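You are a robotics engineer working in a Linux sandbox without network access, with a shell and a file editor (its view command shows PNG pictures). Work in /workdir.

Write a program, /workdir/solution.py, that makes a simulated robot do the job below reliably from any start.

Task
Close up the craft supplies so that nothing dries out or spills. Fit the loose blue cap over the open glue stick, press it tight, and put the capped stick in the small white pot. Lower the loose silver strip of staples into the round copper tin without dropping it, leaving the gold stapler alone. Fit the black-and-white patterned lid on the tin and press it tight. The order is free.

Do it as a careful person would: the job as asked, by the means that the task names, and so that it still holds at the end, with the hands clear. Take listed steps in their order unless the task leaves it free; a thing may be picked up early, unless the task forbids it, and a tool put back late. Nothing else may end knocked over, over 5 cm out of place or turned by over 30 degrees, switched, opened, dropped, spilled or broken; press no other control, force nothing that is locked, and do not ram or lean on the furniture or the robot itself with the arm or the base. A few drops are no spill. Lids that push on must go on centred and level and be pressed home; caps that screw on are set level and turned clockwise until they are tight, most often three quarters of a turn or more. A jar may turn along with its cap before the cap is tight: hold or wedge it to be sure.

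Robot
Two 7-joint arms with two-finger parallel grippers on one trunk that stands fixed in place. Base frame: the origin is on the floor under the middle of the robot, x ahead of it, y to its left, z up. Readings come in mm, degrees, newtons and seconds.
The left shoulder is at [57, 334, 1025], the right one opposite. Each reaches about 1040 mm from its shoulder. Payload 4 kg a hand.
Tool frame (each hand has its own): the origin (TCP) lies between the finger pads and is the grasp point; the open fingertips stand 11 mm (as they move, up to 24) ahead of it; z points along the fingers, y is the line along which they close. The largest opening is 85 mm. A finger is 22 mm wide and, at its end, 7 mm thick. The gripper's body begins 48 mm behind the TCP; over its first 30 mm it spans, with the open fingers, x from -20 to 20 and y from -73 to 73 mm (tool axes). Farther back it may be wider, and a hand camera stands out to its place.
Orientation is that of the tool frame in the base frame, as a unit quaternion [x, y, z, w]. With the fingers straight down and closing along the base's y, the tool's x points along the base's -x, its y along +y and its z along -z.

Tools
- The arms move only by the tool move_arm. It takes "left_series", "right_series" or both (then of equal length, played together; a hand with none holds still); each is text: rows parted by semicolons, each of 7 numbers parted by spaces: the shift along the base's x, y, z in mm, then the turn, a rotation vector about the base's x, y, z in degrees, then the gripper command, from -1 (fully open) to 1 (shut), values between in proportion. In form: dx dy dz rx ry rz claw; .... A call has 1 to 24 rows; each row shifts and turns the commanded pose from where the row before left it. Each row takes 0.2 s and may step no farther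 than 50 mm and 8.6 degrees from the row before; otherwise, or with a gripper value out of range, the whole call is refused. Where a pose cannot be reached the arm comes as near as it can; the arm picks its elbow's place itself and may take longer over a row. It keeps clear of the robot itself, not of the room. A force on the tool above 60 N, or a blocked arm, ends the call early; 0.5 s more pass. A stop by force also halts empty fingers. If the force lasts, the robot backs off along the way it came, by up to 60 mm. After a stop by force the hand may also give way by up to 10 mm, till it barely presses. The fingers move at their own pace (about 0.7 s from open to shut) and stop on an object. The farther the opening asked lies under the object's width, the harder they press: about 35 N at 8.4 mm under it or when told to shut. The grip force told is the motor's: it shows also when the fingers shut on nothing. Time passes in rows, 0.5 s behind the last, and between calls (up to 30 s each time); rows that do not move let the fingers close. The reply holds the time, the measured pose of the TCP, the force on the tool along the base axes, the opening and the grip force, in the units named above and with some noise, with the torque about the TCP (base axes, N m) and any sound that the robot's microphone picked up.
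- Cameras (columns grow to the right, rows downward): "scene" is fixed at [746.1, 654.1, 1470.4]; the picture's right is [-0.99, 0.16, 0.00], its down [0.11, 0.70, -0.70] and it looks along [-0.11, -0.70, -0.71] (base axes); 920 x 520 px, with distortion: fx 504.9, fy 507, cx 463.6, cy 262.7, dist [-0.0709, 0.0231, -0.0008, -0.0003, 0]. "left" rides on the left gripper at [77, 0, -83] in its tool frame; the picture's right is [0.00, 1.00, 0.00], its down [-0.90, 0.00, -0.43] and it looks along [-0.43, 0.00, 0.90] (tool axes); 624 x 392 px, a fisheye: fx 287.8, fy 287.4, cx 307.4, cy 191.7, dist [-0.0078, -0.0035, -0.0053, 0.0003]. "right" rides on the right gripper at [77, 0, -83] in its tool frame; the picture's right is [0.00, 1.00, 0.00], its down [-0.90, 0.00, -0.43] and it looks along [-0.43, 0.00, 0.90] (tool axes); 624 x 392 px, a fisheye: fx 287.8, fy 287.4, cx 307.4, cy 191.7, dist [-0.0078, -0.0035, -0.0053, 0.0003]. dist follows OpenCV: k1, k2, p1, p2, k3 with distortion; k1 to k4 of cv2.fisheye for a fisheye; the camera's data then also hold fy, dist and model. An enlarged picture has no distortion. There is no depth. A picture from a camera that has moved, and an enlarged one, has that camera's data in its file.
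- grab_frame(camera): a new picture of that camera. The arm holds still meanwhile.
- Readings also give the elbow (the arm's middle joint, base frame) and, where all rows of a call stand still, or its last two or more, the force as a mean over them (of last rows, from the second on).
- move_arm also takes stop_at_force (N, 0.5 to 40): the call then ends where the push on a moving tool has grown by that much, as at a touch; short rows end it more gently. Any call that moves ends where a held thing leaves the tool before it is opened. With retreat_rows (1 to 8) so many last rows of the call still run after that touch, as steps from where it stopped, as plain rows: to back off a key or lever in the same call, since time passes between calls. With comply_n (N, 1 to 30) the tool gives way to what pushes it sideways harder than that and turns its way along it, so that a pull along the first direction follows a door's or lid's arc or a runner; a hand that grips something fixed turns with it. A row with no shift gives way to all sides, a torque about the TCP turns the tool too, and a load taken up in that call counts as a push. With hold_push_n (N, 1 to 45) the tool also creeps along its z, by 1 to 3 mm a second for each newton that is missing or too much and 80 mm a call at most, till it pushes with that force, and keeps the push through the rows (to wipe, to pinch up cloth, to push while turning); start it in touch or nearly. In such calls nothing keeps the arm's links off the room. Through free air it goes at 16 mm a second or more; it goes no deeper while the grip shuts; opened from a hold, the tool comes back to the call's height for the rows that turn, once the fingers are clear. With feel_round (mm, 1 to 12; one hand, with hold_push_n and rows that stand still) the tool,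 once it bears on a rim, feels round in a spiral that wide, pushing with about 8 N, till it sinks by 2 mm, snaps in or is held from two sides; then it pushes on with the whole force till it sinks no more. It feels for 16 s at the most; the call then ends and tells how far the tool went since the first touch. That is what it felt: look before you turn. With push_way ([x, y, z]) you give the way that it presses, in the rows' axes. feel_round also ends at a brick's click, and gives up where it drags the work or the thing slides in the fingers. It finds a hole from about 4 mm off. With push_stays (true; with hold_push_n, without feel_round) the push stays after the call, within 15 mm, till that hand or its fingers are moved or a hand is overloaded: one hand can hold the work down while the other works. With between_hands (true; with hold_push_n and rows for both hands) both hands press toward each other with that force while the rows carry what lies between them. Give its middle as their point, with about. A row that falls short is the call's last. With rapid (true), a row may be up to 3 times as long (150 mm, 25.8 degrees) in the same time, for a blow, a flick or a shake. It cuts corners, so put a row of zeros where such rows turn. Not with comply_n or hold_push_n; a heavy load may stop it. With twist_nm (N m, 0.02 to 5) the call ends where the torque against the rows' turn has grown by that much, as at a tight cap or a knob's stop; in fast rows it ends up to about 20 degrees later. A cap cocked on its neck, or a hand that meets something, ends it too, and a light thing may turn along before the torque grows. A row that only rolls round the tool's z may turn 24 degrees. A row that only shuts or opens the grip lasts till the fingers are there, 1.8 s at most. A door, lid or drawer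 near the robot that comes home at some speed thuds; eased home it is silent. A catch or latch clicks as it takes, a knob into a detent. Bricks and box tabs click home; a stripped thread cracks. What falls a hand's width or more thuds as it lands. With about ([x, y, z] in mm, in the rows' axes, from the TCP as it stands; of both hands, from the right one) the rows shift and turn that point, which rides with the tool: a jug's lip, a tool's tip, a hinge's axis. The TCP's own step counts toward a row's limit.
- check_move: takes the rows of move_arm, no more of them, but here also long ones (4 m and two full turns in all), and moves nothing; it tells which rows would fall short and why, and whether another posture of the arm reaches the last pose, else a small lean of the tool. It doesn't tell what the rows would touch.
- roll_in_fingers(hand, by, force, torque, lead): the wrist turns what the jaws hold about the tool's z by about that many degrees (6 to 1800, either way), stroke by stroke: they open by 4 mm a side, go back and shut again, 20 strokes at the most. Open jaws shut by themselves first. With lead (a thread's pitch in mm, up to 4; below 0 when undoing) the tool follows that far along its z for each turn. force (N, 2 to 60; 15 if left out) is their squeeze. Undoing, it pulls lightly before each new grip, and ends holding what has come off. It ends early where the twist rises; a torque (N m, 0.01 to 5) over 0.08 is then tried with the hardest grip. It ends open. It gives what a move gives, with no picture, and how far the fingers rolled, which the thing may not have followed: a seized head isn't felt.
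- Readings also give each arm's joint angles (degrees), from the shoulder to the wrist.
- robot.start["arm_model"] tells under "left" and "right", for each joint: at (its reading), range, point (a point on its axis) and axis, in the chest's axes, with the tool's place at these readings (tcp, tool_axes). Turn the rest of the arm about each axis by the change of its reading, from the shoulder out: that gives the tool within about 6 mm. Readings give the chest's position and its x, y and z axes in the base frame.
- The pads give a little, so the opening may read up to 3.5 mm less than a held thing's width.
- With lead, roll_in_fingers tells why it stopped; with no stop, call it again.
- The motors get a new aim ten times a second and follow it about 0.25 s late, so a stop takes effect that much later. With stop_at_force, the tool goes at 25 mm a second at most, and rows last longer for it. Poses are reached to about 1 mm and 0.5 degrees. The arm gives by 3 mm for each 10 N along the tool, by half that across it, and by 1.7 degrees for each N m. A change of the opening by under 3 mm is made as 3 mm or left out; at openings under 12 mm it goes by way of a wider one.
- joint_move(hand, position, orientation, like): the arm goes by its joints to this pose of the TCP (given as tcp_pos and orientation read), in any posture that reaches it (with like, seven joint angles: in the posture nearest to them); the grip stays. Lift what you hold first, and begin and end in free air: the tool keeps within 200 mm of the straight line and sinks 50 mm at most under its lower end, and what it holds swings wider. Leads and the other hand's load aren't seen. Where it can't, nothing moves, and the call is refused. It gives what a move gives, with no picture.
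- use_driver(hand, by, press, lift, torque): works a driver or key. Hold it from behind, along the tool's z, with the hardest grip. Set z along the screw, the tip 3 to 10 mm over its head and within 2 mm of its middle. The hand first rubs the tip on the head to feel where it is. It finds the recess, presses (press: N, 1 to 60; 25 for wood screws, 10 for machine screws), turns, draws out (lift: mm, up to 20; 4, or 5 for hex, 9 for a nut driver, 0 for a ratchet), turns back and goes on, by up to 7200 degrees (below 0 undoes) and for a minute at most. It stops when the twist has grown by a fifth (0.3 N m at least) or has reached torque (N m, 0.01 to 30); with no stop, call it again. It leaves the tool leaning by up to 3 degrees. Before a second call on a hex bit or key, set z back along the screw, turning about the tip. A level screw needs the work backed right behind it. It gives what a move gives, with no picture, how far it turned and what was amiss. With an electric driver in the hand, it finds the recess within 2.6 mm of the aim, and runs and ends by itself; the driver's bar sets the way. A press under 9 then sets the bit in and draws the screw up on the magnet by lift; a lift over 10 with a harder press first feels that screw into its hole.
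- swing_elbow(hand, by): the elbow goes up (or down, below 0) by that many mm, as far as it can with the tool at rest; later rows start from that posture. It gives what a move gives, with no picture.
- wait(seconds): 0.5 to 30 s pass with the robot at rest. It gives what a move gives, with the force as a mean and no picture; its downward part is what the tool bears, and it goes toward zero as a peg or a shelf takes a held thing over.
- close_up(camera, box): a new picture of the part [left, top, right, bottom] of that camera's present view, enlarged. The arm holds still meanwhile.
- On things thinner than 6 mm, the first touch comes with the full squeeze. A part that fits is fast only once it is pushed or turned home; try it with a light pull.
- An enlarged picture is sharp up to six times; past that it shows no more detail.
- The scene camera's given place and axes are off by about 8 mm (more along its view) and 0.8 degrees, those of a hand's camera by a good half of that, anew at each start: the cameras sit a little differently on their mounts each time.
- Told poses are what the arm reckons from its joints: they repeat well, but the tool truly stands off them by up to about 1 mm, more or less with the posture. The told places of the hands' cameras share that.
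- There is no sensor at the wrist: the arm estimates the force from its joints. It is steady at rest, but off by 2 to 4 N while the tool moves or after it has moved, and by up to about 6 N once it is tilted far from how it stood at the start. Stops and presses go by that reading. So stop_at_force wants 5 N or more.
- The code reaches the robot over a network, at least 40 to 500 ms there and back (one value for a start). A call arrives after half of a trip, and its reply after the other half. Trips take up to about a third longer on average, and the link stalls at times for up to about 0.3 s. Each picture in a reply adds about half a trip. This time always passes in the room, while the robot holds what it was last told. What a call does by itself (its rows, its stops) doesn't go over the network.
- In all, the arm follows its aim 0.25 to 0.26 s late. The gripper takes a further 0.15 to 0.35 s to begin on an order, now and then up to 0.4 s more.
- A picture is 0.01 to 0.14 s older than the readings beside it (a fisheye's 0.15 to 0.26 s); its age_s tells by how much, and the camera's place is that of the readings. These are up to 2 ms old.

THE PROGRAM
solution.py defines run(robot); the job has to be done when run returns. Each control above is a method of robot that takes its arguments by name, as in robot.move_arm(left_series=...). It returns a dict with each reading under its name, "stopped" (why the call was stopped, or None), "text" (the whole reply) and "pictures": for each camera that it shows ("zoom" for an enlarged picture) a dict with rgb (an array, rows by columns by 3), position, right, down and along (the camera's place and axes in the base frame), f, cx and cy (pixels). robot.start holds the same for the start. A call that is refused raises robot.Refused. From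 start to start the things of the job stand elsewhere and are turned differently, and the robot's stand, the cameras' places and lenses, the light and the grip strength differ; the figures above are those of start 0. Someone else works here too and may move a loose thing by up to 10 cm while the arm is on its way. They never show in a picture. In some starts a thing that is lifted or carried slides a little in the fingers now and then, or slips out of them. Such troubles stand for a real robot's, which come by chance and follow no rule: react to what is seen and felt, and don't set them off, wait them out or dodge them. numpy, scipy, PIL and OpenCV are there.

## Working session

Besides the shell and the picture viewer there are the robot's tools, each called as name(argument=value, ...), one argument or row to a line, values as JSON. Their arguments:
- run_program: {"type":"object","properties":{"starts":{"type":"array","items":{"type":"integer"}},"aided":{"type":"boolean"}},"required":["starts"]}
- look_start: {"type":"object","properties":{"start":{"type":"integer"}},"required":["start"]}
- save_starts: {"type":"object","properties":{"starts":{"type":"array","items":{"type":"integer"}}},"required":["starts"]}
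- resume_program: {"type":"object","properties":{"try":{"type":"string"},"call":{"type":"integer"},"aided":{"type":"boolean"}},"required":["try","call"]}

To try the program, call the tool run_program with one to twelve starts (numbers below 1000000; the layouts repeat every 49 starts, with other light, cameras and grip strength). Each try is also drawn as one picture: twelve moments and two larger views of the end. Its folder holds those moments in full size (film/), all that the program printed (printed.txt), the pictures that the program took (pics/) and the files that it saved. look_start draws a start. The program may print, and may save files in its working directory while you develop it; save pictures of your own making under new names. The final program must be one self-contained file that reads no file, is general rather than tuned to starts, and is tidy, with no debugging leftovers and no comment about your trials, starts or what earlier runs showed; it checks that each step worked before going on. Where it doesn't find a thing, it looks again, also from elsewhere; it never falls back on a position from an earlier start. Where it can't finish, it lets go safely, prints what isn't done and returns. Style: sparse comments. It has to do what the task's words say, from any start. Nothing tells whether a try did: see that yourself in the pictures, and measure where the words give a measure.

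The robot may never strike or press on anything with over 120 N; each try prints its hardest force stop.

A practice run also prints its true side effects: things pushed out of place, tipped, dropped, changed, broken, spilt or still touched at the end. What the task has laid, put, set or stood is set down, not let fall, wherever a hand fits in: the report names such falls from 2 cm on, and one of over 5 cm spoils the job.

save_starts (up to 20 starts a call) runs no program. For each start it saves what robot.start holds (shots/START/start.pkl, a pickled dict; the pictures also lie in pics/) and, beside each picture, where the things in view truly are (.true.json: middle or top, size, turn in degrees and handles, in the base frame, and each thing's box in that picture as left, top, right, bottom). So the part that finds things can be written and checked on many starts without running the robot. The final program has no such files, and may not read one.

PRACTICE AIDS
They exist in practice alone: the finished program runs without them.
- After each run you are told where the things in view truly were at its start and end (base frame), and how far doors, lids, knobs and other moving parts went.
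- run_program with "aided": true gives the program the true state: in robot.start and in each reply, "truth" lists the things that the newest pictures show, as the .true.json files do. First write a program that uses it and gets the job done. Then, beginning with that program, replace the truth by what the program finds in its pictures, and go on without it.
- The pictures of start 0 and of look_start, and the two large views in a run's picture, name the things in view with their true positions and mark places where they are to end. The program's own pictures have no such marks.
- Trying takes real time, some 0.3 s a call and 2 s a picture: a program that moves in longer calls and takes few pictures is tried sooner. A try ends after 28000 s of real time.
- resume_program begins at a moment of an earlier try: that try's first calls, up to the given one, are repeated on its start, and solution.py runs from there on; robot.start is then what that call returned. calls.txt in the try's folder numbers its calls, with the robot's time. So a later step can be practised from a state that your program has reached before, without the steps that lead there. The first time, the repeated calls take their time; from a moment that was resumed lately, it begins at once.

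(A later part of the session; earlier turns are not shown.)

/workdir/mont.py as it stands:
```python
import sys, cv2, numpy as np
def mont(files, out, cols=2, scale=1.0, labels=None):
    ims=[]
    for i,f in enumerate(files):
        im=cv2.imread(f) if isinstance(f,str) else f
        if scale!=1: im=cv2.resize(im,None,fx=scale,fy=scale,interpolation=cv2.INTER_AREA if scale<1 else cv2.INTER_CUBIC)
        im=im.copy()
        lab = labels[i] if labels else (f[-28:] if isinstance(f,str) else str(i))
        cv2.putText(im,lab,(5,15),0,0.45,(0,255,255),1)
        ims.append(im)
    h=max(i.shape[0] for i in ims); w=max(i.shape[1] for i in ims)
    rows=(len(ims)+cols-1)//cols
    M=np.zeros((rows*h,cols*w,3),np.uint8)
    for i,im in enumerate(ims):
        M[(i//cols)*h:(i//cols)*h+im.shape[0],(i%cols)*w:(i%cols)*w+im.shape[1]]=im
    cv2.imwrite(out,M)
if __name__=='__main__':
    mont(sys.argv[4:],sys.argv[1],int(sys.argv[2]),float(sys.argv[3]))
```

View /workdir/tmp/m.png

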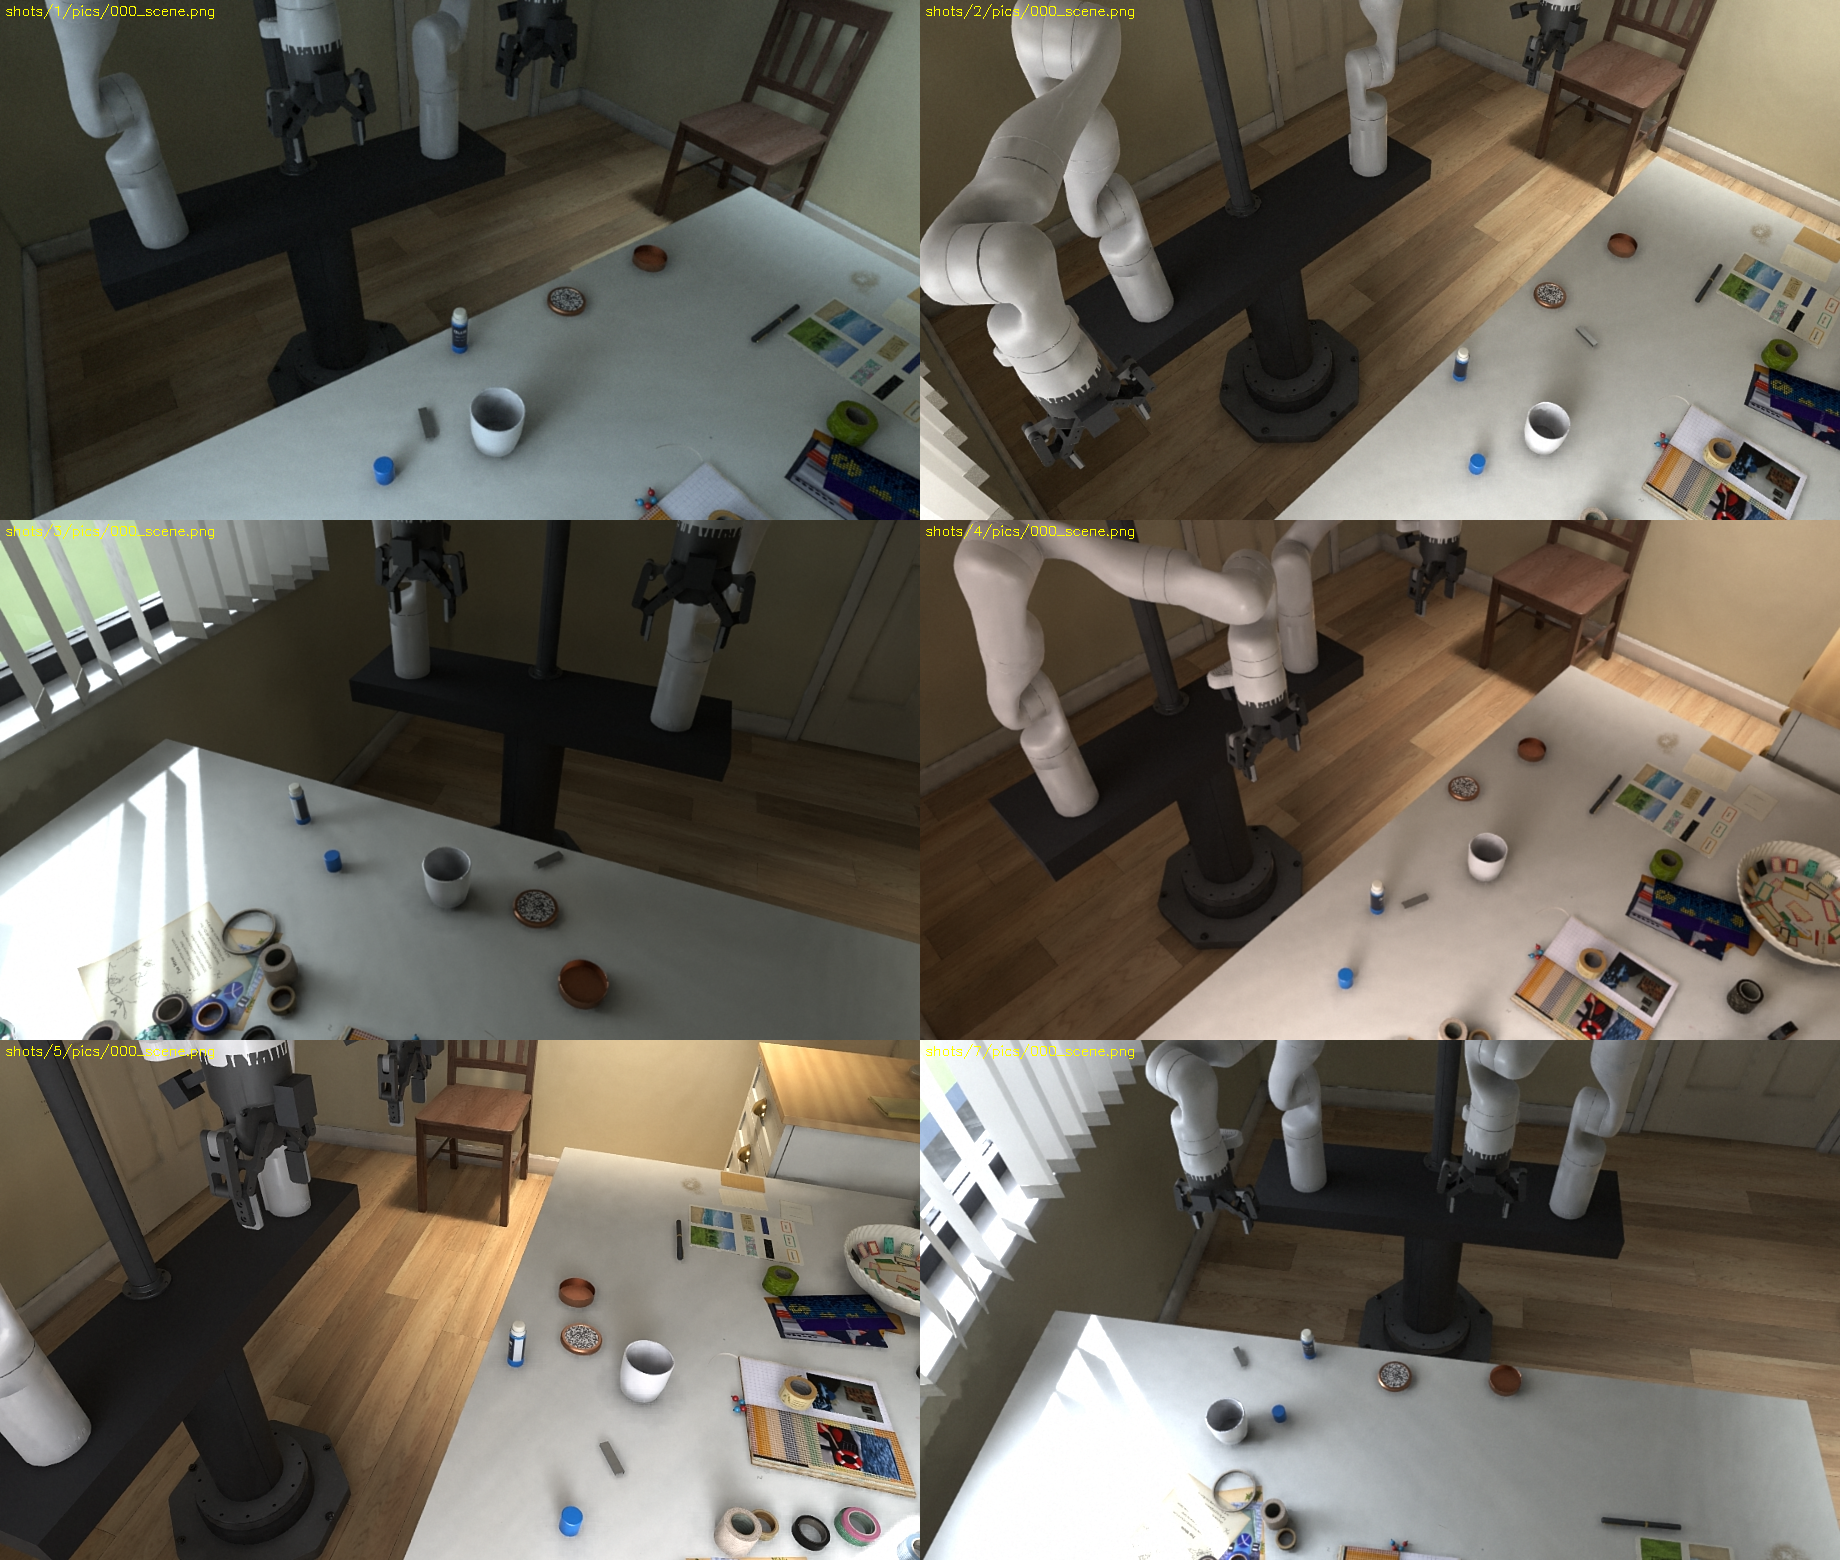

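```bash
cd /workdir; cat > show_truth.py <<'E'
import json,glob,sys,pickle,numpy as np
names=['glue stick','glue cap','white cup','staple strip','round copper tin','patterned tin lid']
allt={}
for s in range(0,49):
    d={}
    for c in ('scene','left','right'):
        for t in json.load(open(f'shots/{s}/pics/000_{c}.true.json'))['things']:
            d[t['name']]=t
    if 'small white pot' in d: d['white cup']=d['small white pot']
    st=pickle.load(open(f'shots/{s}/start.pkl','rb'))
    print(s,' | '.join(('%4d %4d'%tuple(d[n].get('centre',d[n].get('top'))[:2]) if n in d else '    -    ') for n in names), st['left_tcp_pos'],st['right_tcp_pos'],st['chest position'],st['pictures']['scene']['position'], set(d)-set(names)-{'small white pot','copper tin'}, {tuple(t['foot_top_z']) for t in d.values() if 'foot_top_z' in t and t['foot_top_z'][0]!=750})
    for n in names:
        if n in d: allt.setdefault(n,[]).append(d[n].get('centre',d[n].get('top'))[:2]+[tuple(d[n]['size'])])
for n,v in allt.items():
    a=np.array([x[:2] for x in v]); print(n,a.min(0),a.max(0),{x[2] for x in v})
for s in range(0,49,4):
    st=pickle.load(open(f'shots/{s}/start.pkl','rb'))
    for c in ('scene','left'):
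        p=st['pictures'][c]; print(s,c,p['rgb'].shape,p['f'],p['cx'],p['cy'],p.get('model'),p.get('dist'), np.array(p['position'])-np.array(st['left_tcp_pos']) if c=='left' else '', p['along'], st['left_orientation'])
E
python3 show_truth.py
```

```text
0  807   57 |     -     |  822  153 |  784   -3 |  907  279 |  710  261 [407.3, 213.6, 1084.3] [448.0, -102.1, 1112.7] [-0.1, -0.0, 1024.7] [ 746.1  654.1 1470.4] set() set()
1  646   12 |  780 -190 |  813  -38 |  741 -105 |  660  434 |  660  224 [471.9, 269.1, 1064.4] [452.1, -85.4, 1049.0] [0.0, -0.1, 1024.8] [1136.2 -311.3 1411.9] set() set()
2  644  -17 |     -     |  832  -22 |  773  229 |  701  508 |     -     [463.2, 422.0, 1131.5] [481.5, -549.1, 1039.7] [-0.1, -0.0, 1024.8] [ 979.4 -562.5 1713.7] set() set()
3  656 -253 |  730 -140 |  713   56 |  588  182 |  791  284 |  691  190 [452.6, 301.0, 1103.9] [450.2, -93.4, 1084.4] [0.1, 0.0, 1024.8] [1204.3  291.6 1396. ] set() set()
4  722  -97 |  780 -240 |     -     |  764  -39 |  704  445 |  660  248 [478.0, 342.4, 1090.3] [526.0, -135.1, 1033.4] [-0.0, 0.1, 1025.0] [1157.8 -584.4 1771.6] set() set()
5  652   12 |     -     |  846   11 |  819 -127 |  720  202 |     -     [429.4, 165.6, 1076.9] [423.2, -179.5, 1117.0] [-0.1, 0.1, 1024.9] [ 755.1 -601.9 1405.7] set() set()
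6  737  159 |     -     |  714   -6 |  855  311 |  763  301 |  660  319 [447.4, 308.2, 1040.9] [374.1, -41.2, 1060.5] [-0.2, 0.2, 1024.8] [ 890.6 -526.6 1463.9] set() set()
7  581 -212 |  730 -240 |  774 -324 |  610 -354 |  591  189 |  610  -31 [451.0, 92.1, 1088.7] [502.1, -364.0, 1034.8] [-0.1, 0.1, 1024.8] [1261.4   50.6 1880.8] set() set()
8  780   66 |     -     |  905   11 |  706 -192 |  748  397 |     -     [369.5, 273.9, 1138.5] [452.2, -82.2, 1095.3] [-0.1, 0.1, 1024.9] [1283.  -553.8 1734.1] set() set()
9  640 -208 |     -     |  805  -95 |  712  171 |  840  174 |     -     [418.5, 190.2, 1082.7] [416.5, -193.8, 1100.3] [-0.1, -0.1, 1024.9] [1030.   469.7 1390. ] set() set()
10  691 -378 |  730 -240 |  724  -57 |  605 -128 |  588  215 |  610   40 [448.4, 102.3, 1117.8] [472.0, -268.9, 1077.3] [-0.2, -0.1, 1024.7] [1083.3  145.7 1516. ] set() set()
11  693  -99 |     -     |  646  157 |  752  386 |  783  263 |  660  275 [435.0, 327.0, 1085.4] [461.5, -583.7, 1081.5] [-0.1, -0.2, 1024.7] [1423.   569.4 1762.1] set() set()
12  598   82 |     -     |  650  -52 |  634  200 |  621  471 |  610  264 [482.2, 460.9, 1101.0] [374.6, -31.9, 1075.5] [-0.1, -0.1, 1024.9] [ 916.5  691.5 1450.4] set() set()
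13  770   94 |     -     |  644  -48 |  674  222 |  634  343 |  660  159 [514.7, 371.6, 1056.3] [373.3, -43.8, 1089.1] [0.0, 0.0, 1024.6] [1146.6 -142.2 1408. ] set() set()
14  817 -414 |     -     |  835  -44 |  754 -276 |  779  220 |  660   11 [428.7, 165.1, 1056.6] [284.9, -594.1, 1100.0] [0.0, 0.0, 1024.8] [1274.4  304.6 1420.8] set() set()
15  730 -182 |  780 -240 |  800  -82 |  633 -294 |  822  197 |  660  -16 [427.3, 170.3, 1094.5] [508.9, -192.6, 1042.8] [0.0, 0.0, 1024.8] [1068.8  823.5 1536.8] set() set()
16  773 -376 |     -     |     -     |  612 -204 |  632  254 |  610   17 [447.8, 104.1, 1075.6] [285.6, -591.9, 1083.7] [0.1, -0.2, 1024.9] [ 838.  -704.4 1671.1] set() set()
17  646 -118 |     -     |  707   75 |  831  -47 |  650  369 |  660  175 [445.7, 310.4, 1096.6] [448.2, -104.8, 1070.0] [-0.0, -0.0, 1024.9] [1160.    83.4 1511.1] set() set()
18  710  -83 |  730 -140 |  634 -105 |  586  269 |  682  292 |  610  147 [511.9, 362.5, 1046.0] [439.4, -135.9, 1099.3] [-0.1, 0.1, 1024.7] [ 981.2 -497.  1776.2] set() set()
19  848  -12 |     -     |  772   22 |  649  -61 |  633   94 |  660  222 [502.1, 208.4, 1058.6] [442.0, -125.4, 1098.6] [-0.1, 0.2, 1024.8] [ 956.5  280.3 1541.1] set() set()
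20  592  188 |  730 -190 |  795   91 |  647   97 |  784  206 |  610  268 [452.5, 301.0, 1033.0] [455.1, -64.6, 1093.4] [0.2, -0.1, 1024.9] [ 961.8 -267.1 1517.1] set() set()
21  730 -349 |     -     |     -     |  720  -28 |  709  194 |  660   59 [420.4, 186.9, 1077.0] [295.7, -580.7, 1121.8] [0.1, -0.0, 1024.8] [1071.7  441.4 1499.7] {'blind vane'} set()
22  584  -42 |     -     |  611  112 |  754   94 |  683  496 |  610  308 [471.0, 342.6, 1074.3] [482.9, -545.7, 1032.0] [-0.1, 0.0, 1024.7] [1056.9  474.4 1664.9] set() set()
23  713 -358 |  730 -240 |  782  133 |  608 -175 |  746  283 |     -     [409.2, 209.5, 1094.3] [477.8, -260.4, 1082.0] [0.2, -0.0, 1024.9] [ 821.  -619.  1470.7] set() set()
24  631 -284 |     -     |  805  146 |  630  172 |  838  250 |     -     [401.0, 225.0, 1106.5] [433.5, -152.8, 1096.7] [-0.0, 0.1, 1024.6] [1007.2  356.8 1584.6] set() set()
25  870  -69 |     -     |  803   63 |  854  316 |  875  213 |  710  273 [479.5, 256.1, 1078.5] [450.7, -90.8, 1064.4] [-0.0, -0.0, 1024.8] [1100.2  404.6 1518.7] set() set()
26  740 -397 |  780 -190 |  683 -118 |  857  -43 |  723   96 |  660  -19 [430.1, 160.7, 1053.1] [476.6, -261.9, 1084.2] [0.1, 0.2, 1024.7] [1045.  -522.5 1512.9] set() set()
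27  691 -290 |  730 -240 |  720  -47 |  650  140 |  615  -70 |  610   58 [436.8, 145.2, 1065.2] [487.9, -239.4, 1054.4] [0.2, 0.0, 1024.7] [ 987.2  208.2 1464.2] set() set()
28  656 -312 |  780 -190 |  785  -90 |  707  -92 |  671  249 |  660   75 [510.3, 186.8, 1047.2] [499.5, -214.7, 1042.3] [0.1, -0.0, 1024.8] [1025.2 -343.7 1533. ] set() set()
29  871 -336 |     -     |  878  126 |  880 -180 |  745  152 |     -     [434.5, 150.2, 1098.2] [296.7, -584.8, 1119.6] [-0.0, -0.0, 1024.8] [ 940.5  353.9 1654.4] {'blind vane'} set()
30  820  -19 |     -     |  657   41 |  786   93 |  776  158 |  660  277 [418.4, 192.2, 1118.3] [432.7, -155.0, 1081.9] [0.0, 0.0, 1024.8] [1093.  -211.8 1509.7] set() set()
31  635  124 |     -     |  841  103 |  748  -23 |  842  208 |     -     [392.6, 239.1, 1128.1] [431.2, -158.0, 1114.4] [-0.1, 0.0, 1024.8] [ 647.6  514.7 1586.9] set() set()
32  673 -131 |     -     |  908  -36 |  662  151 |  824  420 |  710  251 [447.9, 307.5, 1091.0] [451.4, -87.9, 1116.8] [-0.2, -0.0, 1024.9] [1092.1 -500.8 1330.8] set() set()
33  679  -58 |  780 -190 |  813  106 |  729  -18 |  740  271 |  660   82 [410.2, 208.0, 1106.8] [445.9, -112.7, 1045.6] [0.1, -0.0, 1024.6] [ 822.5 -460.4 1466.7] set() set()
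34  735 -141 |     -     |  751  -12 |  578   96 |  699  482 |  610  249 [459.1, 290.5, 1081.3] [464.2, -578.6, 1101.2] [0.2, -0.1, 1024.8] [1227.1  186.6 1668.6] set() set()
35  685 -212 |     -     |  806   -3 |  621  -64 |  641  227 |  610  133 [427.9, 167.8, 1071.3] [421.7, -183.3, 1102.3] [0.0, -0.0, 1024.8] [1066.8 -251.4 1455.8] set() set()
36  640  -81 |  730 -190 |  801  -33 |  600  116 |  789  291 |  610  314 [518.9, 352.6, 1034.2] [443.5, -121.3, 1043.3] [-0.2, 0.2, 1024.8] [1186.1 -303.4 1296.7] {'pen cap'} set()
37  726  -12 |     -     |  857   56 |  667    3 |  835  361 |  766  140 [487.6, 239.6, 1055.7] [440.8, -132.0, 1063.8] [-0.0, 0.1, 1024.9] [1123.7 -417.9 1368.8] set() set()
38  712  106 |     -     |  806  184 |  837  298 |  732  576 |  660  354 [462.7, 398.9, 1080.4] [502.0, -505.3, 1075.5] [0.0, -0.0, 1024.6] [1332.3  544.1 1518.9] set() set()
39  666  157 |     -     |  807   58 |  608   -6 |  777  428 |  610  322 [496.0, 372.6, 1066.7] [376.1, -8.6, 1061.6] [-0.0, 0.1, 1024.7] [1015.8  735.3 1327.3] set() set()
40  693    8 |     -     |  729  180 |  853   17 |  641  410 |  660  291 [448.9, 306.8, 1041.3] [475.3, -561.2, 1106.5] [-0.0, -0.0, 1025.0] [1085.9 -642.4 1604.2] {'blind vane'} set()
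41  563   85 |     -     |  768  144 |  613  128 |  629  540 |  610  325 [466.6, 405.3, 1038.9] [376.1, 4.4, 1102.5] [0.1, 0.2, 1024.8] [1285.6   67.4 1456. ] set() set()
42  675  -44 |     -     |  840  114 |  806  270 |  670  451 |  660  255 [512.1, 451.0, 1044.9] [478.2, -555.7, 1072.9] [-0.1, -0.0, 1024.8] [1462.3 -140.  1506.6] set() set()
43  696  -11 |     -     |  797   84 |  635  224 |  811  279 |     -     [383.6, 254.1, 1122.2] [446.0, -111.7, 1107.2] [-0.0, -0.3, 1025.0] [1130.7 -182.  1545.6] set() set()
44  793 -315 |     -     |  688  -67 |  787  -19 |  850  251 |     -     [413.0, 202.4, 1110.3] [312.3, -570.9, 1076.6] [0.1, 0.1, 1024.8] [1159.1 -141.7 1728.8] set() set()
45  744 -346 |     -     |  738  -27 |  803 -118 |  628  -43 |  660  100 [446.2, 111.1, 1104.2] [267.2, -607.7, 1088.5] [-0.0, 0.1, 1024.7] [1004.8  243.1 1579.1] set() set()
46  567 -245 |  730 -240 |  689  -15 |  775  244 |  578  328 |  610  182 [395.8, 234.3, 1119.4] [443.0, -124.8, 1092.8] [-0.1, -0.1, 1024.8] [1092.4  100.2 1583.8] set() set()
47  741 -281 |     -     |  763  -46 |  857 -160 |  772  227 |  660   71 [439.5, 135.6, 1090.8] [402.2, -223.3, 1127.0] [0.1, -0.1, 1024.8] [1241.6  340.9 1342.1] set() set()
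48  719 -376 |     -     |  894  -78 |  901 -165 |  795  216 |  710   -2 [442.0, 127.8, 1087.2] [486.1, -242.7, 1072.0] [-0.1, 0.2, 1024.8] [1322.9  228.9 1337.7] set() set()
glue stick [ 563. -414.] [871. 188.] {(26.0, 26.0, 81.0)}
white cup [ 611. -324.] [908. 184.] {(72.0, 70.0, 70.0), (40.0, 40.0)}
staple strip [ 578. -354.] [901. 386.] {(50.0, 12.0, 6.0)}
round copper tin [578. -70.] [907. 576.] {(64.0, 64.0, 16.0)}
patterned tin lid [610. -31.] [766. 354.] {(68.0, 68.0, 9.0)}
glue cap [ 730. -240.] [ 780. -140.] {(26.0, 27.0, 28.0)}
0 scene (520, 920, 3) 504.9 463.6 262.7 radial [-0.0709  0.0231 -0.0008 -0.0003  0.    ]  [-0.1118 -0.6952 -0.7101] [0.0, 1.0, 0.0, 0.0]
0 left (392, 624, 3) 287.8 307.4 191.7 fisheye [-0.0078 -0.0035 -0.0053  0.0003] [-77.7  -0.5  83.4] [ 0.4319 -0.0025 -0.9019] [0.0, 1.0, 0.0, 0.0]
4 scene (520, 920, 3) 650.7 463.6 262.7 radial [-0.0709  0.0231 -0.0008 -0.0003  0.    ]  [-0.4588  0.5193 -0.721 ] [0.0, 1.0, 0.0, 0.001]
4 left (392, 624, 3) 287.8 307.4 191.7 fisheye [-0.0078 -0.0035 -0.0053  0.0003] [-76.2  -0.6  83. ] [ 4.312e-01 -8.000e-04 -9.022e-01] [0.0, 1.0, 0.0, 0.001]
8 scene (520, 920, 3) 645.9 463.6 262.7 radial [-0.0709  0.0231 -0.0008 -0.0003  0.    ]  [-0.5473  0.4983 -0.6725] [0.0, 1.0, 0.0, 0.0]
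8 left (392, 624, 3) 287.8 307.4 191.7 fisheye [-0.0078 -0.0035 -0.0053  0.0003] [-76.7  -1.4  83.6] [ 4.303e-01 -1.000e-04 -9.026e-01] [0.0, 1.0, 0.0, 0.0]
12 scene (520, 920, 3) 513.1 463.6 262.7 radial [-0.0709  0.0231 -0.0008 -0.0003  0.    ]  [-0.4216 -0.5945 -0.6847] [0.0, 1.0, 0.002, 0.001]
12 left (392, 624, 3) 287.8 307.4 191.7 fisheye [-0.0078 -0.0035 -0.0053  0.0003] [-77.4   0.6  83.6] [ 0.4323  0.0034 -0.9018] [0.0, 1.0, 0.002, 0.001]
16 scene (520, 920, 3) 529.1 463.6 262.7 radial [-0.0709  0.0231 -0.0008 -0.0003  0.    ]  [-0.3995  0.462  -0.7918] [0.0, 1.0, 0.0, 0.0]
16 left (392, 624, 3) 287.8 307.4 191.7 fisheye [-0.0078 -0.0035 -0.0053  0.0003] [-77.5  -0.9  83.3] [ 4.308e-01 -2.000e-04 -9.025e-01] [0.0, 1.0, 0.0, 0.0]
20 scene (520, 920, 3) 553.2 463.6 262.7 radial [-0.0709  0.0231 -0.0008 -0.0003  0.    ]  [-0.4825  0.3809 -0.7887] [0.0, 1.0, 0.0, 0.0]
20 left (392, 624, 3) 287.8 307.4 191.7 fisheye [-0.0078 -0.0035 -0.0053  0.0003] [-76.4   1.1  83.5] [ 4.314e-01 -5.000e-04 -9.022e-01] [0.0, 1.0, 0.0, 0.0]
24 scene (520, 920, 3) 466.6 463.6 262.7 radial [-0.0709  0.0231 -0.0008 -0.0003  0.    ]  [-0.4583 -0.3664 -0.8097] [0.0, 1.0, 0.0, 0.0]
24 left (392, 624, 3) 287.8 307.4 191.7 fisheye [-0.0078 -0.0035 -0.0053  0.0003] [-77.6  -0.7  83.5] [ 0.4307  0.0014 -0.9025] [0.0, 1.0, 0.0, 0.0]
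28 scene (520, 920, 3) 615.9 463.6 262.7 radial [-0.0709  0.0231 -0.0008 -0.0003  0.    ]  [-0.5306  0.3377 -0.7774] [0.0, 1.0, 0.0, 0.0]
28 left (392, 624, 3) 287.8 307.4 191.7 fisheye [-0.0078 -0.0035 -0.0053  0.0003] [-77.4  -1.   83.2] [ 4.288e-01 -8.000e-04 -9.034e-01] [0.0, 1.0, 0.0, 0.0]
32 scene (520, 920, 3) 533.4 463.6 262.7 radial [-0.0709  0.0231 -0.0008 -0.0003  0.    ]  [-0.532   0.6507 -0.5418] [-0.001, 1.0, 0.001, 0.0]
32 left (392, 624, 3) 287.8 307.4 191.7 fisheye [-0.0078 -0.0035 -0.0053  0.0003] [-77.9  -0.2  83.4] [ 0.4296  0.0013 -0.903 ] [-0.001, 1.0, 0.001, 0.0]
36 scene (520, 920, 3) 606.0 463.6 262.7 radial [-0.0709  0.0231 -0.0008 -0.0003  0.    ]  [-0.7059  0.4396 -0.5554] [0.001, 1.0, 0.001, 0.001]
36 left (392, 624, 3) 287.8 307.4 191.7 fisheye [-0.0078 -0.0035 -0.0053  0.0003] [-76.7  -1.4  83.5] [ 4.307e-01  6.000e-04 -9.025e-01] [0.001, 1.0, 0.001, 0.001]
40 scene (520, 920, 3) 650.7 463.6 262.7 radial [-0.0709  0.0231 -0.0008 -0.0003  0.    ]  [-0.5752  0.4897 -0.6553] [-0.001, 1.0, -0.001, 0.001]
40 left (392, 624, 3) 287.8 307.4 191.7 fisheye [-0.0078 -0.0035 -0.0053  0.0003] [-77.4  -1.1  83.3] [ 0.4334 -0.001  -0.9012] [-0.001, 1.0, -0.001, 0.001]
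44 scene (520, 920, 3) 618.0 463.6 262.7 radial [-0.0709  0.0231 -0.0008 -0.0003  0.    ]  [-0.5598  0.0544 -0.8269] [0.0, 1.0, 0.0, 0.001]
44 left (392, 624, 3) 287.8 307.4 191.7 fisheye [-0.0078 -0.0035 -0.0053  0.0003] [-78.1  -0.2  83.4] [ 4.325e-01  5.000e-04 -9.016e-01] [0.0, 1.0, 0.0, 0.001]
48 scene (520, 920, 3) 607.2 463.6 262.7 radial [-0.0709  0.0231 -0.0008 -0.0003  0.    ]  [-0.7712 -0.3236 -0.5482] [0.0, 1.0, 0.0, 0.0]
48 left (392, 624, 3) 287.8 307.4 191.7 fisheye [-0.0078 -0.0035 -0.0053  0.0003] [-77.2  -0.9  83.2] [ 4.303e-01 -6.000e-04 -9.027e-01] [0.0, 1.0, 0.0, 0.0]
```

```bash
cd /workdir; cat > solution.py <<'E'
import numpy as np, pickle, time
from scipy.spatial.transform import Rotation as Rot

def run(robot):
    st = robot.start
    print(st['truth'])
    T = {t['name']: t for t in st['truth']} if isinstance(st['truth'], list) else None
    last = [st]
    def go(hand, p, q, g=-1):
        r = last[0]
        p0 = np.array(r[hand+'_tcp_pos']); R0 = Rot.from_quat(r[hand+'_orientation'])
        d = np.array(p)-p0; w = np.degrees((q*R0.inv()).as_rotvec())
        n = int(max(1, np.ceil(np.linalg.norm(d)/45), np.ceil(np.linalg.norm(w)/8)))
        row = ' '.join('%.3f' % v for v in [*(d/n), *(w/n), g])
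        t=time.time()
        r = robot.move_arm(**{hand+'_series': ';'.join([row]*n)})
        print('move', n, time.time()-t, r['clock'], r[hand+'_tcp_pos'], r[hand+'_orientation'], list(r['pictures']), r['stopped'])
        last[0] = r
        return r
    D = Rot.from_quat([0, 1, 0, 0])
    r = go('right', [700, -150, 1000], D)
    print(r['text']); print(r.keys())
    r = robot.grab_frame(camera='right'); print(r['text']); print(r.get('truth'))
    def zoom(hand, P, half):
        pic = robot.grab_frame(camera=hand)['pictures'][hand]
        v = np.array(P)-pic['position']
        x, y, z = v@pic['right'], v@pic['down'], v@pic['along']
        th = np.arctan2(np.hypot(x, y), z); s = pic['f']*th/np.hypot(x, y)
        u, w = pic['cx']+x*s, pic['cy']+y*s
        r = robot.close_up(camera=hand, box=[int(u-half), int(w-half), int(u+half), int(w+half)])
        z = r['pictures']['zoom']
        print({k: (v if k != 'rgb' else v.shape) for k, v in z.items()}, r['clock'], [int(u-half), int(w-half), int(u+half), int(w+half)])
    go('right', [780, -190, 830], D); zoom('right', [780, -190, 764], 50)
    go('right', [741, -105, 830], D); zoom('right', [741, -105, 753], 65)
    go('right', [741, -105, 900], D)
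    go('right', [646, 12, 900], D)
    go('right', [646, 12, 870], D); zoom('right', [646, 12, 795], 80)
    go('right', [813, -38, 880], D); zoom('right', [813, -38, 795], 90)
    go('right', [500, -200, 1000], D)
    go('left', [660, 224, 820], D); zoom('left', [660, 224, 755], 75)
    go('left', [660, 434, 820], D); zoom('left', [660, 434, 755], 75)
    r = robot.close_up(camera='scene', box=[420, 290, 500, 370])
    print({k: (v if k != 'rgb' else v.shape) for k, v in r['pictures']['zoom'].items()})
    r = robot.close_up(camera='scene', box=[340, 420, 430, 500])
    print(r['text'])
E
```

```text
(no output)
```

run_program(
  starts=[1],
  aided=true,
)

```text
start 1: the program crashed; ended at 5 s after 5 calls; force stops 0; side effects: none; picture: runs/004_start1/film.png
truly, at the start (base frame, mm): glue stick middle [646.0, 12.0, 790.0], turned 63.0 degrees; white cup top [813.0, -38.0, 754.0], turned -168.0 degrees; staple strip middle [741.0, -105.0, 753.0], turned -17.0 degrees; copper tin top [660.0, 434.0, 751.0], turned 140.0 degrees; round copper tin middle [660.0, 434.0, 758.0], turned 140.0 degrees; patterned tin lid middle [660.0, 224.0, 754.0], turned -90.0 degrees; glue cap middle [780.0, -190.0, 764.0], turned -90.0 degrees
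truly, at the end (base frame, mm): glue stick middle [646.0, 12.0, 790.0], turned 63.0 degrees; white cup top [813.0, -38.0, 754.0], turned -168.0 degrees; staple strip middle [741.0, -105.0, 753.0], turned -17.0 degrees; copper tin top [660.0, 434.0, 751.0], turned 140.0 degrees; round copper tin middle [660.0, 434.0, 758.0], turned 140.0 degrees; glue cap middle [780.0, -190.0, 764.0], turned -90.0 degrees; small white pot middle [813.0, -38.0, 785.0], turned -168.0 degrees; double-sided tape roll middle [938.0, -238.0, 754.0], turned 177.0 degrees; wide script tape roll middle [975.0, -151.0, 770.0], turned -121.0 degrees; playground photo middle [1011.0, -208.0, 751.0], its own corners [[949.0, -181.0, 751.0], [963.0, -256.0, 751.0], [1073.0, -235.0, 751.0], [1059.0, -160.0, 751.0]], 100% lying open; botanical book page middle [1008.0, -228.0, 750.0], its own corners [[920.0, -191.0, 750.0], [955.0, -308.0, 750.0], [1097.0, -266.0, 750.0], [1062.0, -148.0, 750.0]], 100% lying open; small kraft tape roll middle [1010.0, -124.0, 756.0], turned -168.0 degrees; poem page middle [1035.0, -306.0, 751.0], its own corners [[983.0, -195.0, 751.0], [916.0, -335.0, 750.0], [1087.0, -415.0, 763.0], [1155.0, -278.0, 750.0]], 100% lying open; navy tape roll middle [1065.0, -194.0, 757.0], turned -74.0 degrees; black tape roll middle [1069.0, -118.0, 756.0], turned 145.0 degrees; charcoal tape roll middle [1082.0, -242.0, 761.0], turned -27.0 degrees
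truly, parts that move: bead page marker turns from -100 (shut) to 100 (open) degrees: 0.4 at the start, 0.4 to 0.4 on the way, 0.4 at the end; bead page marker turns from -100 (shut) to 100 (open) degrees: 0.4 at the start, 0.4 to 0.4 on the way, 0.4 at the end; bead page marker turns from -100 (shut) to 100 (open) degrees: 0.4 at the start, 0.4 to 0.4 on the way, 0.4 at the end
, 770.0], 'size': [43.0, 43.0, 40.0], 'yaw': -121.0, 'tilt': 0, 'foot_top_z': [750.0, 790.0]}, {'name': 'patterned tin lid', 'centre': [660.0, 224.0, 754.0], 'size': [68.0, 68.0, 9.0], 'yaw': -90.0, 'tilt': 0, 'foot_top_z': [750.0, 759.0]}, {'name': 'small kraft tape roll', 'centre': [1010.0, -124.0, 756.0], 'size': [35.0, 35.0, 13.0], 'yaw': -168.0, 'tilt': 0, 'foot_top_z': [750.0, 763.0]}, {'name': 'playground photo', 'centre': [1011.0, -208.0, 751.0], 'corners': [[1073.0, -235.0, 751.0], [1059.0, -160.0, 751.0], [949.0, -181.0, 751.0], [963.0, -256.0, 751.0]], 'top_z': 751.0, 'own_corners': [[949.0, -181.0, 751.0], [963.0, -256.0, 751.0], [1073.0, -235.0, 751.0], [1059.0, -160.0, 751.0]], 'lies_open': 1.0}, {'name': 'botanical book page', 'centre': [1008.0, -228.0, 750.0], 'corners': [[1097.0, -266.0, 750.0], [1062.0, -148.0, 750.0], [920.0, -191.0, 750.0], [955.0, -308.0, 750.0]], 'top_z': 750.0, 'own_corners': [[920.0, -191.0, 750.0], [955.0, -308.0, 750.0], [1097.0, -266.0, 750.0], [1062.0, -148.0, 750.0]], 'lies_open': 1.0}, {'name': 'bead page marker', 'centre': [993.0, 62.0, 755.0], 'moves': 'turns', 'axis': [0.66, -0.75, 0.0], 'pivot': [999.0, 69.0, 755.0], 'now': 0.4, 'shut_open': [-100.0, 100.0]}, {'name': 'navy tape roll', 'centre': [1065.0, -194.0, 757.0], 'size': [43.0, 43.0, 13.0], 'yaw': -74.0, 'tilt': 1, 'foot_top_z': [751.0, 764.0]}, {'name': 'black tape roll', 'centre': [1069.0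, -118.0, 756.0], 'size': [41.0, 41.0, 12.0], 'yaw': 145.0, 'tilt': 0, 'foot_top_z': [750.0, 762.0]}, {'name': 'bead page marker', 'centre': [992.0, 79.0, 755.0], 'moves': 'turns', 'axis': [-0.51, -0.86, 0.0], 'pivot': [999.0, 75.0, 755.0], 'now': 0.4, 'shut_open': [-100.0, 100.0]}]
move 5 1.9415979385375977 4.6 [770.9, -186.3, 846.7] [0.0, 1.0, 0.001, 0.003] [] None
Traceback (most recent call last):
  File "solution.py", line 33, in run
    go('right', [780, -190, 830], D); zoom('right', [780, -190, 764], 50)
                                      ~~~~^^^^^^^^^^^^^^^^^^^^^^^^^^^^^^^
  File "solution.py", line 32, in zoom
    print({k: (v if k != 'rgb' else v.shape) for k, v in z.items()}, r['clock'], [int(u-half), int(w-half), int(u+half), int(w+half)])
                                                                     ~^^^^^^^^^
KeyError: 'clock'
```

```bash
cd /workdir; cat > solution.py <<'E'
import numpy as np, pickle, time
from scipy.spatial.transform import Rotation as Rot

def attitude(az, tilt):
    a, t = np.radians(az), np.radians(tilt)
    z = np.array([np.sin(t)*np.cos(a), np.sin(t)*np.sin(a), -np.cos(t)])
    x = np.array([np.cos(t)*np.cos(a), np.cos(t)*np.sin(a), np.sin(t)])
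    return Rot.from_matrix(np.column_stack([x, np.cross(z, x), z]))

def run(robot):
    st = robot.start
    last = [st]
    S = {'left': np.array([60, 330]), 'right': np.array([60, -330])}
    def go(hand, p, q, g=-1):
        r = last[0]
        p0 = np.array(r[hand+'_tcp_pos']); R0 = Rot.from_quat(r[hand+'_orientation'])
        d = np.array(p)-p0; w = np.degrees((q*R0.inv()).as_rotvec())
        n = int(max(1, np.ceil(np.linalg.norm(d)/45), np.ceil(np.linalg.norm(w)/8)))
        row = ' '.join('%.3f' % v for v in [*(d/n), *(w/n), g])
        t=time.time()
        r = robot.move_arm(**{hand+'_series': ';'.join([row]*n)})
        print('move', n, '%.1f'%(time.time()-t), r['clock'], np.round(r[hand+'_tcp_pos']-np.array(p),1), np.round(np.degrees((Rot.from_quat(r[hand+'_orientation'])*q.inv()).as_rotvec()),2), r[hand+'_joint angles'], r[hand+'_ft_force'], r['stopped'])
        last[0] = r
        return r
    ser = {}
    for hand in ('left', 'right'):
        m = st['arm_model'][hand]
        s = np.sign(m['axis'][6][2])*-np.sign(m['at'][6])
        ser[hand+'_series'] = ';'.join(['0 0 0 0 0 %.1f -1' % (s*22.5)]*8)
    last[0] = robot.move_arm(**ser)
    print(last[0]['text'])
    def zoom(hand, P, half):
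        pic = robot.grab_frame(camera=hand)['pictures'][hand]
        v = np.array(P)-pic['position']
        x, y, z = v@pic['right'], v@pic['down'], v@pic['along']
        th = np.arctan2(np.hypot(x, y), z); s = pic['f']*th/np.hypot(x, y)
        u, w = pic['cx']+x*s, pic['cy']+y*s
        t=time.time()
        r = robot.close_up(camera=hand, box=[int(u-half), int(w-half), int(u+half), int(w+half)])
        z = r['pictures']['zoom']
        print(time.time()-t,{k: (v if k != 'rgb' else v.shape) for k, v in z.items()}, [int(u-half), int(w-half), int(u+half), int(w+half)])
    def over(hand, P, h, tilt):
        d = np.array(P[:2])-S[hand]
        go(hand, [P[0], P[1], P[2]+h], attitude(np.degrees(np.arctan2(d[1], d[0])), tilt))
    go('right', [620, -200, 1000], attitude(0, 30)); robot.grab_frame(camera='right')
    go('left', [620, 250, 1000], attitude(0, 30)); robot.grab_frame(camera='left')
    robot.close_up(camera='left', box=[100, 20, 524, 286])
    go('left', [520, 400, 1000], attitude(0, 30))
    over('right', [780, -190, 778], 100, 30)
    over('right', [780, -190, 778], 40, 30); zoom('right', [780, -190, 764], 50)
    over('right', [741, -105, 760], 60, 30); zoom('right', [741, -105, 753], 65)
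    over('right', [741, -105, 760], 130, 30)
    over('right', [646, 12, 831], 60, 30)
    over('right', [646, 12, 831], 40, 10); zoom('right', [646, 12, 800], 70)
    over('right', [813, -38, 820], 70, 40); zoom('right', [813, -38, 795], 90)
    go('right', [500, -300, 1000], attitude(0, 30))
    over('left', [660, 224, 760], 60, 20); zoom('left', [660, 224, 755], 75)
    over('left', [660, 434, 760], 60, 20); zoom('left', [660, 434, 755], 75)
    r = robot.close_up(camera='scene', box=[420, 290, 500, 370])
    print({k: (v if k != 'rgb' else v.shape) for k, v in r['pictures']['zoom'].items()})
    r = robot.close_up(camera='scene', box=[340, 400, 450, 500])
    print(r['text'])
E
```

```text
(no output)
```

run_program(
  starts=[1],
)

```text
start 1: the program ran to its end; ended at 28 s after 31 calls; force stops 0; side effects: none; picture: runs/005_start1/film.png
truly, at the start (base frame, mm): glue stick middle [646.0, 12.0, 790.0], turned 63.0 degrees; white cup top [813.0, -38.0, 754.0], turned -168.0 degrees; staple strip middle [741.0, -105.0, 753.0], turned -17.0 degrees; copper tin top [660.0, 434.0, 751.0], turned 140.0 degrees; round copper tin middle [660.0, 434.0, 758.0], turned 140.0 degrees; patterned tin lid middle [660.0, 224.0, 754.0], turned -90.0 degrees; glue cap middle [780.0, -190.0, 764.0], turned -90.0 degrees
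truly, at the end (base frame, mm): glue stick middle [646.0, 12.0, 790.0], turned 63.0 degrees; white cup top [813.0, -38.0, 754.0], turned -168.0 degrees; staple strip middle [741.0, -105.0, 753.0], turned -17.0 degrees; copper tin top [660.0, 434.0, 751.0], turned 140.0 degrees; round copper tin middle [660.0, 434.0, 758.0], turned 140.0 degrees; patterned tin lid middle [660.0, 224.0, 754.0], turned -90.0 degrees; pen cap middle [899.0, 440.0, 756.0], turned -88.0 degrees; black journal pen middle [897.0, 494.0, 755.0], turned -88.0 degrees; meadow sticker photo middle [966.0, 523.0, 751.0], turned -90.0 degrees; beach sticker photo middle [966.0, 607.0, 751.0], turned -90.0 degrees; glue cap middle [780.0, -190.0, 764.0], turned -90.0 degrees; floral washi strip middle [1042.0, 520.0, 751.0], turned -89.0 degrees; sticker liner board middle [1030.0, 565.0, 751.0], turned -90.0 degrees; curl of backing paper middle [966.0, 162.0, 753.0], its own corners [[995.0, 172.0, 750.0], [947.0, 135.0, 750.0], [947.0, 135.0, 756.0], [995.0, 172.0, 756.0]], 77% lying open; vintage washi strip middle [1042.0, 610.0, 751.0], turned -88.0 degrees; wide lime tape roll middle [1081.0, 391.0, 766.0], turned 67.0 degrees
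truly, parts that move: bead page marker turns from -100 (shut) to 100 (open) degrees: 0.4 at the start, 0.4 to 0.4 on the way, 0.4 at the end; bead page marker turns from -100 (shut) to 100 (open) degrees: 0.4 at the start, 0.4 to 0.4 on the way, 0.4 at the end
-04]), 'down': array([-0.9457, -0.3153, -0.0796]), 'along': array([ 0.0754,  0.0254, -0.9969]), 'f': 1259.4, 'cx': 318.8, 'cy': 7.4, 'age_s': 0.216, 'rgb': (624, 624, 3)} [241, 190, 371, 320]
move 2 0.9 14.7 [-0.4 -0.2 -0.4] [0.16 0.21 0.11] [43.3, 52.1, 50.0, 78.5, -61.7, 43.5, 41.3] [0.3, -1.2, -1.1] None
move 4 1.2 16.2 [0.7 0.7 0.3] [-0.18 -0.31 -0.2 ] [57.1, 46.9, 47.4, 87.7, -60.9, 37.5, 44.9] [1.6, 0.4, -0.3] None
move 3 1.4 17.5 [ 0.4 -0.1  0.1] [ 0.13  0.06 -0.01] [50.3, 58.2, 51.1, 60.0, -46.9, 69.5, 24.6] [0.5, -0.7, 1.4] None
0.830498456954956 {'position': array([700.2,  41.5, 964.7]), 'right': array([ 0.5049, -0.8632, -0.007 ]), 'down': array([-0.8309, -0.4883,  0.2669]), 'along': array([-0.2338, -0.1289, -0.9637]), 'f': 1207.7, 'cx': 323.0, 'cy': 200.2, 'age_s': 0.231, 'rgb': (624, 624, 3)} [235, 146, 375, 286]
move 4 1.3 19.4 [ 0.1 -0.1 -0.5] [-0.11  0.38  0.13] [41.0, 58.3, 45.0, 67.3, -67.3, 35.6, 42.2] [0.4, -0.9, -0.7] None
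0.9346132278442383 {'position': array([ 819.6,  -37.7, 1001.3]), 'right': array([ 0.3634, -0.9317, -0.0041]), 'down': array([-0.9032, -0.3511, -0.2471]), 'along': array([ 0.2288,  0.0935, -0.969 ]), 'f': 839.6, 'cx': 324.6, 'cy': 33.2, 'age_s': 0.238, 'rgb': (624, 624, 3)} [214, 181, 394, 361]
move 10 2.3 22.6 [-0.4  0.8 -0.2] [ 0.22 -0.74  0.06] [82.7, 13.2, 91.0, 123.0, -33.1, 29.8, 29.7] [1.9, -0.4, -0.2] None
move 7 2.2 24.8 [ 0.  -0.1  0.1] [-0.06 -0.45  0.23] [40.4, 52.0, 52.8, 95.0, -66.0, 43.4, 50.3] [0.1, 1.5, 0.9] None
0.8804512023925781 {'position': array([703.2, 217.7, 924.9]), 'right': array([-0.1697, -0.9855, -0.0013]), 'down': array([-0.9816,  0.169 ,  0.0895]), 'along': array([-0.0881,  0.0165, -0.9959]), 'f': 1094.1, 'cx': 304.8, 'cy': 115.2, 'age_s': 0.247, 'rgb': (624, 624, 3)} [234, 163, 384, 313]
move 5 1.7 27.3 [ 0.2 -0.2  0.3] [ 0.03  0.11 -0.15] [21.7, 53.3, 55.7, 94.6, -67.6, 46.1, 51.3] [0.7, -0.5, 0.5] None
0.9813611507415771 {'position': array([704.3, 441.7, 924.9]), 'right': array([ 0.1675, -0.9858, -0.004 ]), 'down': array([-0.9811, -0.167 ,  0.0979]), 'along': array([-0.0972, -0.0125, -0.9952]), 'f': 1095.9, 'cx': 309.3, 'cy': 119.4, 'age_s': 0.255, 'rgb': (624, 624, 3)} [233, 162, 383, 312]
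{'position': array([1136.2, -311.3, 1411.9]), 'right': array([0.5602, 0.8284, 0.    ]), 'down': array([ 0.5345, -0.3614, -0.764 ]), 'along': array([-0.6329,  0.4279, -0.6453]), 'f': 3589.0, 'cx': 483.2, 'cy': -175.7, 'age_s': 0.084, 'rgb': (518, 920, 3)}
5.03 times; it has an f, cx and cy of its own
```

```bash
cd /workdir; ls runs/005_start1/pics/*.png | tr '\n' ' '; grep -v "^0\.\|^1\.\|^{" runs/005_start1/printed.txt | cut -c1-200; cd runs/005_start1/pics; python3 ../../../mont.py ../../../tmp/m.png 3 1 $(ls *_left.png *_right.png | grep -v ^000 | sort)
```

```text
runs/005_start1/pics/000_left.png runs/005_start1/pics/000_right.png runs/005_start1/pics/000_scene.png runs/005_start1/pics/003_right.png runs/005_start1/pics/006_left.png runs/005_start1/pics/007_zoom.png runs/005_start1/pics/012_right.png runs/005_start1/pics/013_zoom.png runs/005_start1/pics/015_right.png runs/005_start1/pics/016_zoom.png runs/005_start1/pics/021_right.png runs/005_start1/pics/022_zoom.png runs/005_start1/pics/024_right.png runs/005_start1/pics/025_zoom.png runs/005_start1/pics/029_left.png runs/005_start1/pics/030_zoom.png runs/005_start1/pics/032_left.png runs/005_start1/pics/033_zoom.png runs/005_start1/pics/035_zoom.png runs/005_start1/pics/036_zoom.png clock: 3.3
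left_tcp_pos: [471.6, 269.3, 1064.0]
left_orientation: [1.0, 0.001, 0.0, 0.001]
left_ft_force: [-0.4, 0.9, 1.2]
left_ft_torque: [-0.28, -0.06, 0.1]
left_finger_gap: 85.1
left_gripper_force: 0.0
left_joint angles: [58.8, 29.4, 81.4, 87.6, -29.1, 87.9, 22.6]
left_elbow: [178.9, 154.0, 1387.9]
right_tcp_pos: [452.2, -84.9, 1049.5]
right_orientation: [1.0, -0.001, 0.0, -0.002]
right_ft_force: [0.1, 0.3, 0.0]
right_ft_torque: [0.0, -0.09, 0.09]
right_finger_gap: 85.1
right_gripper_force: 0.0
right_joint angles: [74.0, 35.2, 76.0, 80.9, -34.1, 89.5, -0.7]
right_elbow: [137.9, -95.1, 1365.1]
left joints allow a turn about the tool's z of: [170.0, -220.0]
right joints allow a turn about the tool's z of: [190.0, -200.0]
chest position: [0.1, -0.1, 1024.8]
chest axes: [[1.0, 0.0, -0.0001], [0.0, 1.0, 0.0], [0.0001, 0.0, 1.0]]
move 5 1.3 4.9 [-0.6 -1.4 -0.3] [-0.16  0.57 -0.28] [63.1, 35.1, 72.5, 98.8, -46.7, 45.0, 23.6] [0.3, -1.6, -1.0] None
move 4 1.5 6.6 [0.1 0.  0.2] [0.11 0.45 0.03] [58.2, 33.7, 73.5, 101.1, -50.4, 45.5, 33.0] [0.9, 0.4, -0.3] None
move 5 1.3 8.8 [-0.6  0.4 -0.1] [-0.33 -0.27 -0.09] [50.3, 15.4, 78.2, 118.7, -47.2, 38.2, 56.7] [1.0, -0.2, 0.6] None
move 5 1.3 10.4 [ 0.   1.1 -0.7] [ 0.19 -0.15  0.33] [34.8, 54.7, 49.4, 75.4, -62.6, 43.3, 40.7] [1.0, -0.4, 0.6] None
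move 2 1.3 11.5 [ 0.2 -1.4  1. ] [-0.14 -0.18 -0.23] [33.8, 59.0, 46.2, 77.6, -68.3, 37.8, 45.8] [0.4, -1.3, 1.4] None
move 3 1.1 13.2 [-0.6  0.  -0.4] [-0.25 -0.22  0.11] [41.2, 56.5, 43.9, 81.8, -68.5, 35.1, 48.8] [0.3, -1.9, 0.2] None
move 2 0.9 14.7 [-0.4 -0.2 -0.4] [0.16 0.21 0.11] [43.3, 52.1, 50.0, 78.5, -61.7, 43.5, 41.3] [0.3, -1.2, -1.1] None
move 4 1.2 16.2 [0.7 0.7 0.3] [-0.18 -0.31 -0.2 ] [57.1, 46.9, 47.4, 87.7, -60.9, 37.5, 44.9] [1.6, 0.4, -0.3] None
move 3 1.4 17.5 [ 0.4 -0.1  0.1] [ 0.13  0.06 -0.01] [50.3, 58.2, 51.1, 60.0, -46.9, 69.5, 24.6] [0.5, -0.7, 1.4] None
move 4 1.3 19.4 [ 0.1 -0.1 -0.5] [-0.11  0.38  0.13] [41.0, 58.3, 45.0, 67.3, -67.3, 35.6, 42.2] [0.4, -0.9, -0.7] None
move 10 2.3 22.6 [-0.4  0.8 -0.2] [ 0.22 -0.74  0.06] [82.7, 13.2, 91.0, 123.0, -33.1, 29.8, 29.7] [1.9, -0.4, -0.2] None
move 7 2.2 24.8 [ 0.  -0.1  0.1] [-0.06 -0.45  0.23] [40.4, 52.0, 52.8, 95.0, -66.0, 43.4, 50.3] [0.1, 1.5, 0.9] None
move 5 1.7 27.3 [ 0.2 -0.2  0.3] [ 0.03  0.11 -0.15] [21.7, 53.3, 55.7, 94.6, -67.6, 46.1, 51.3] [0.7, -0.5, 0.5] None
5.03 times; it has an f, cx and cy of its own
```

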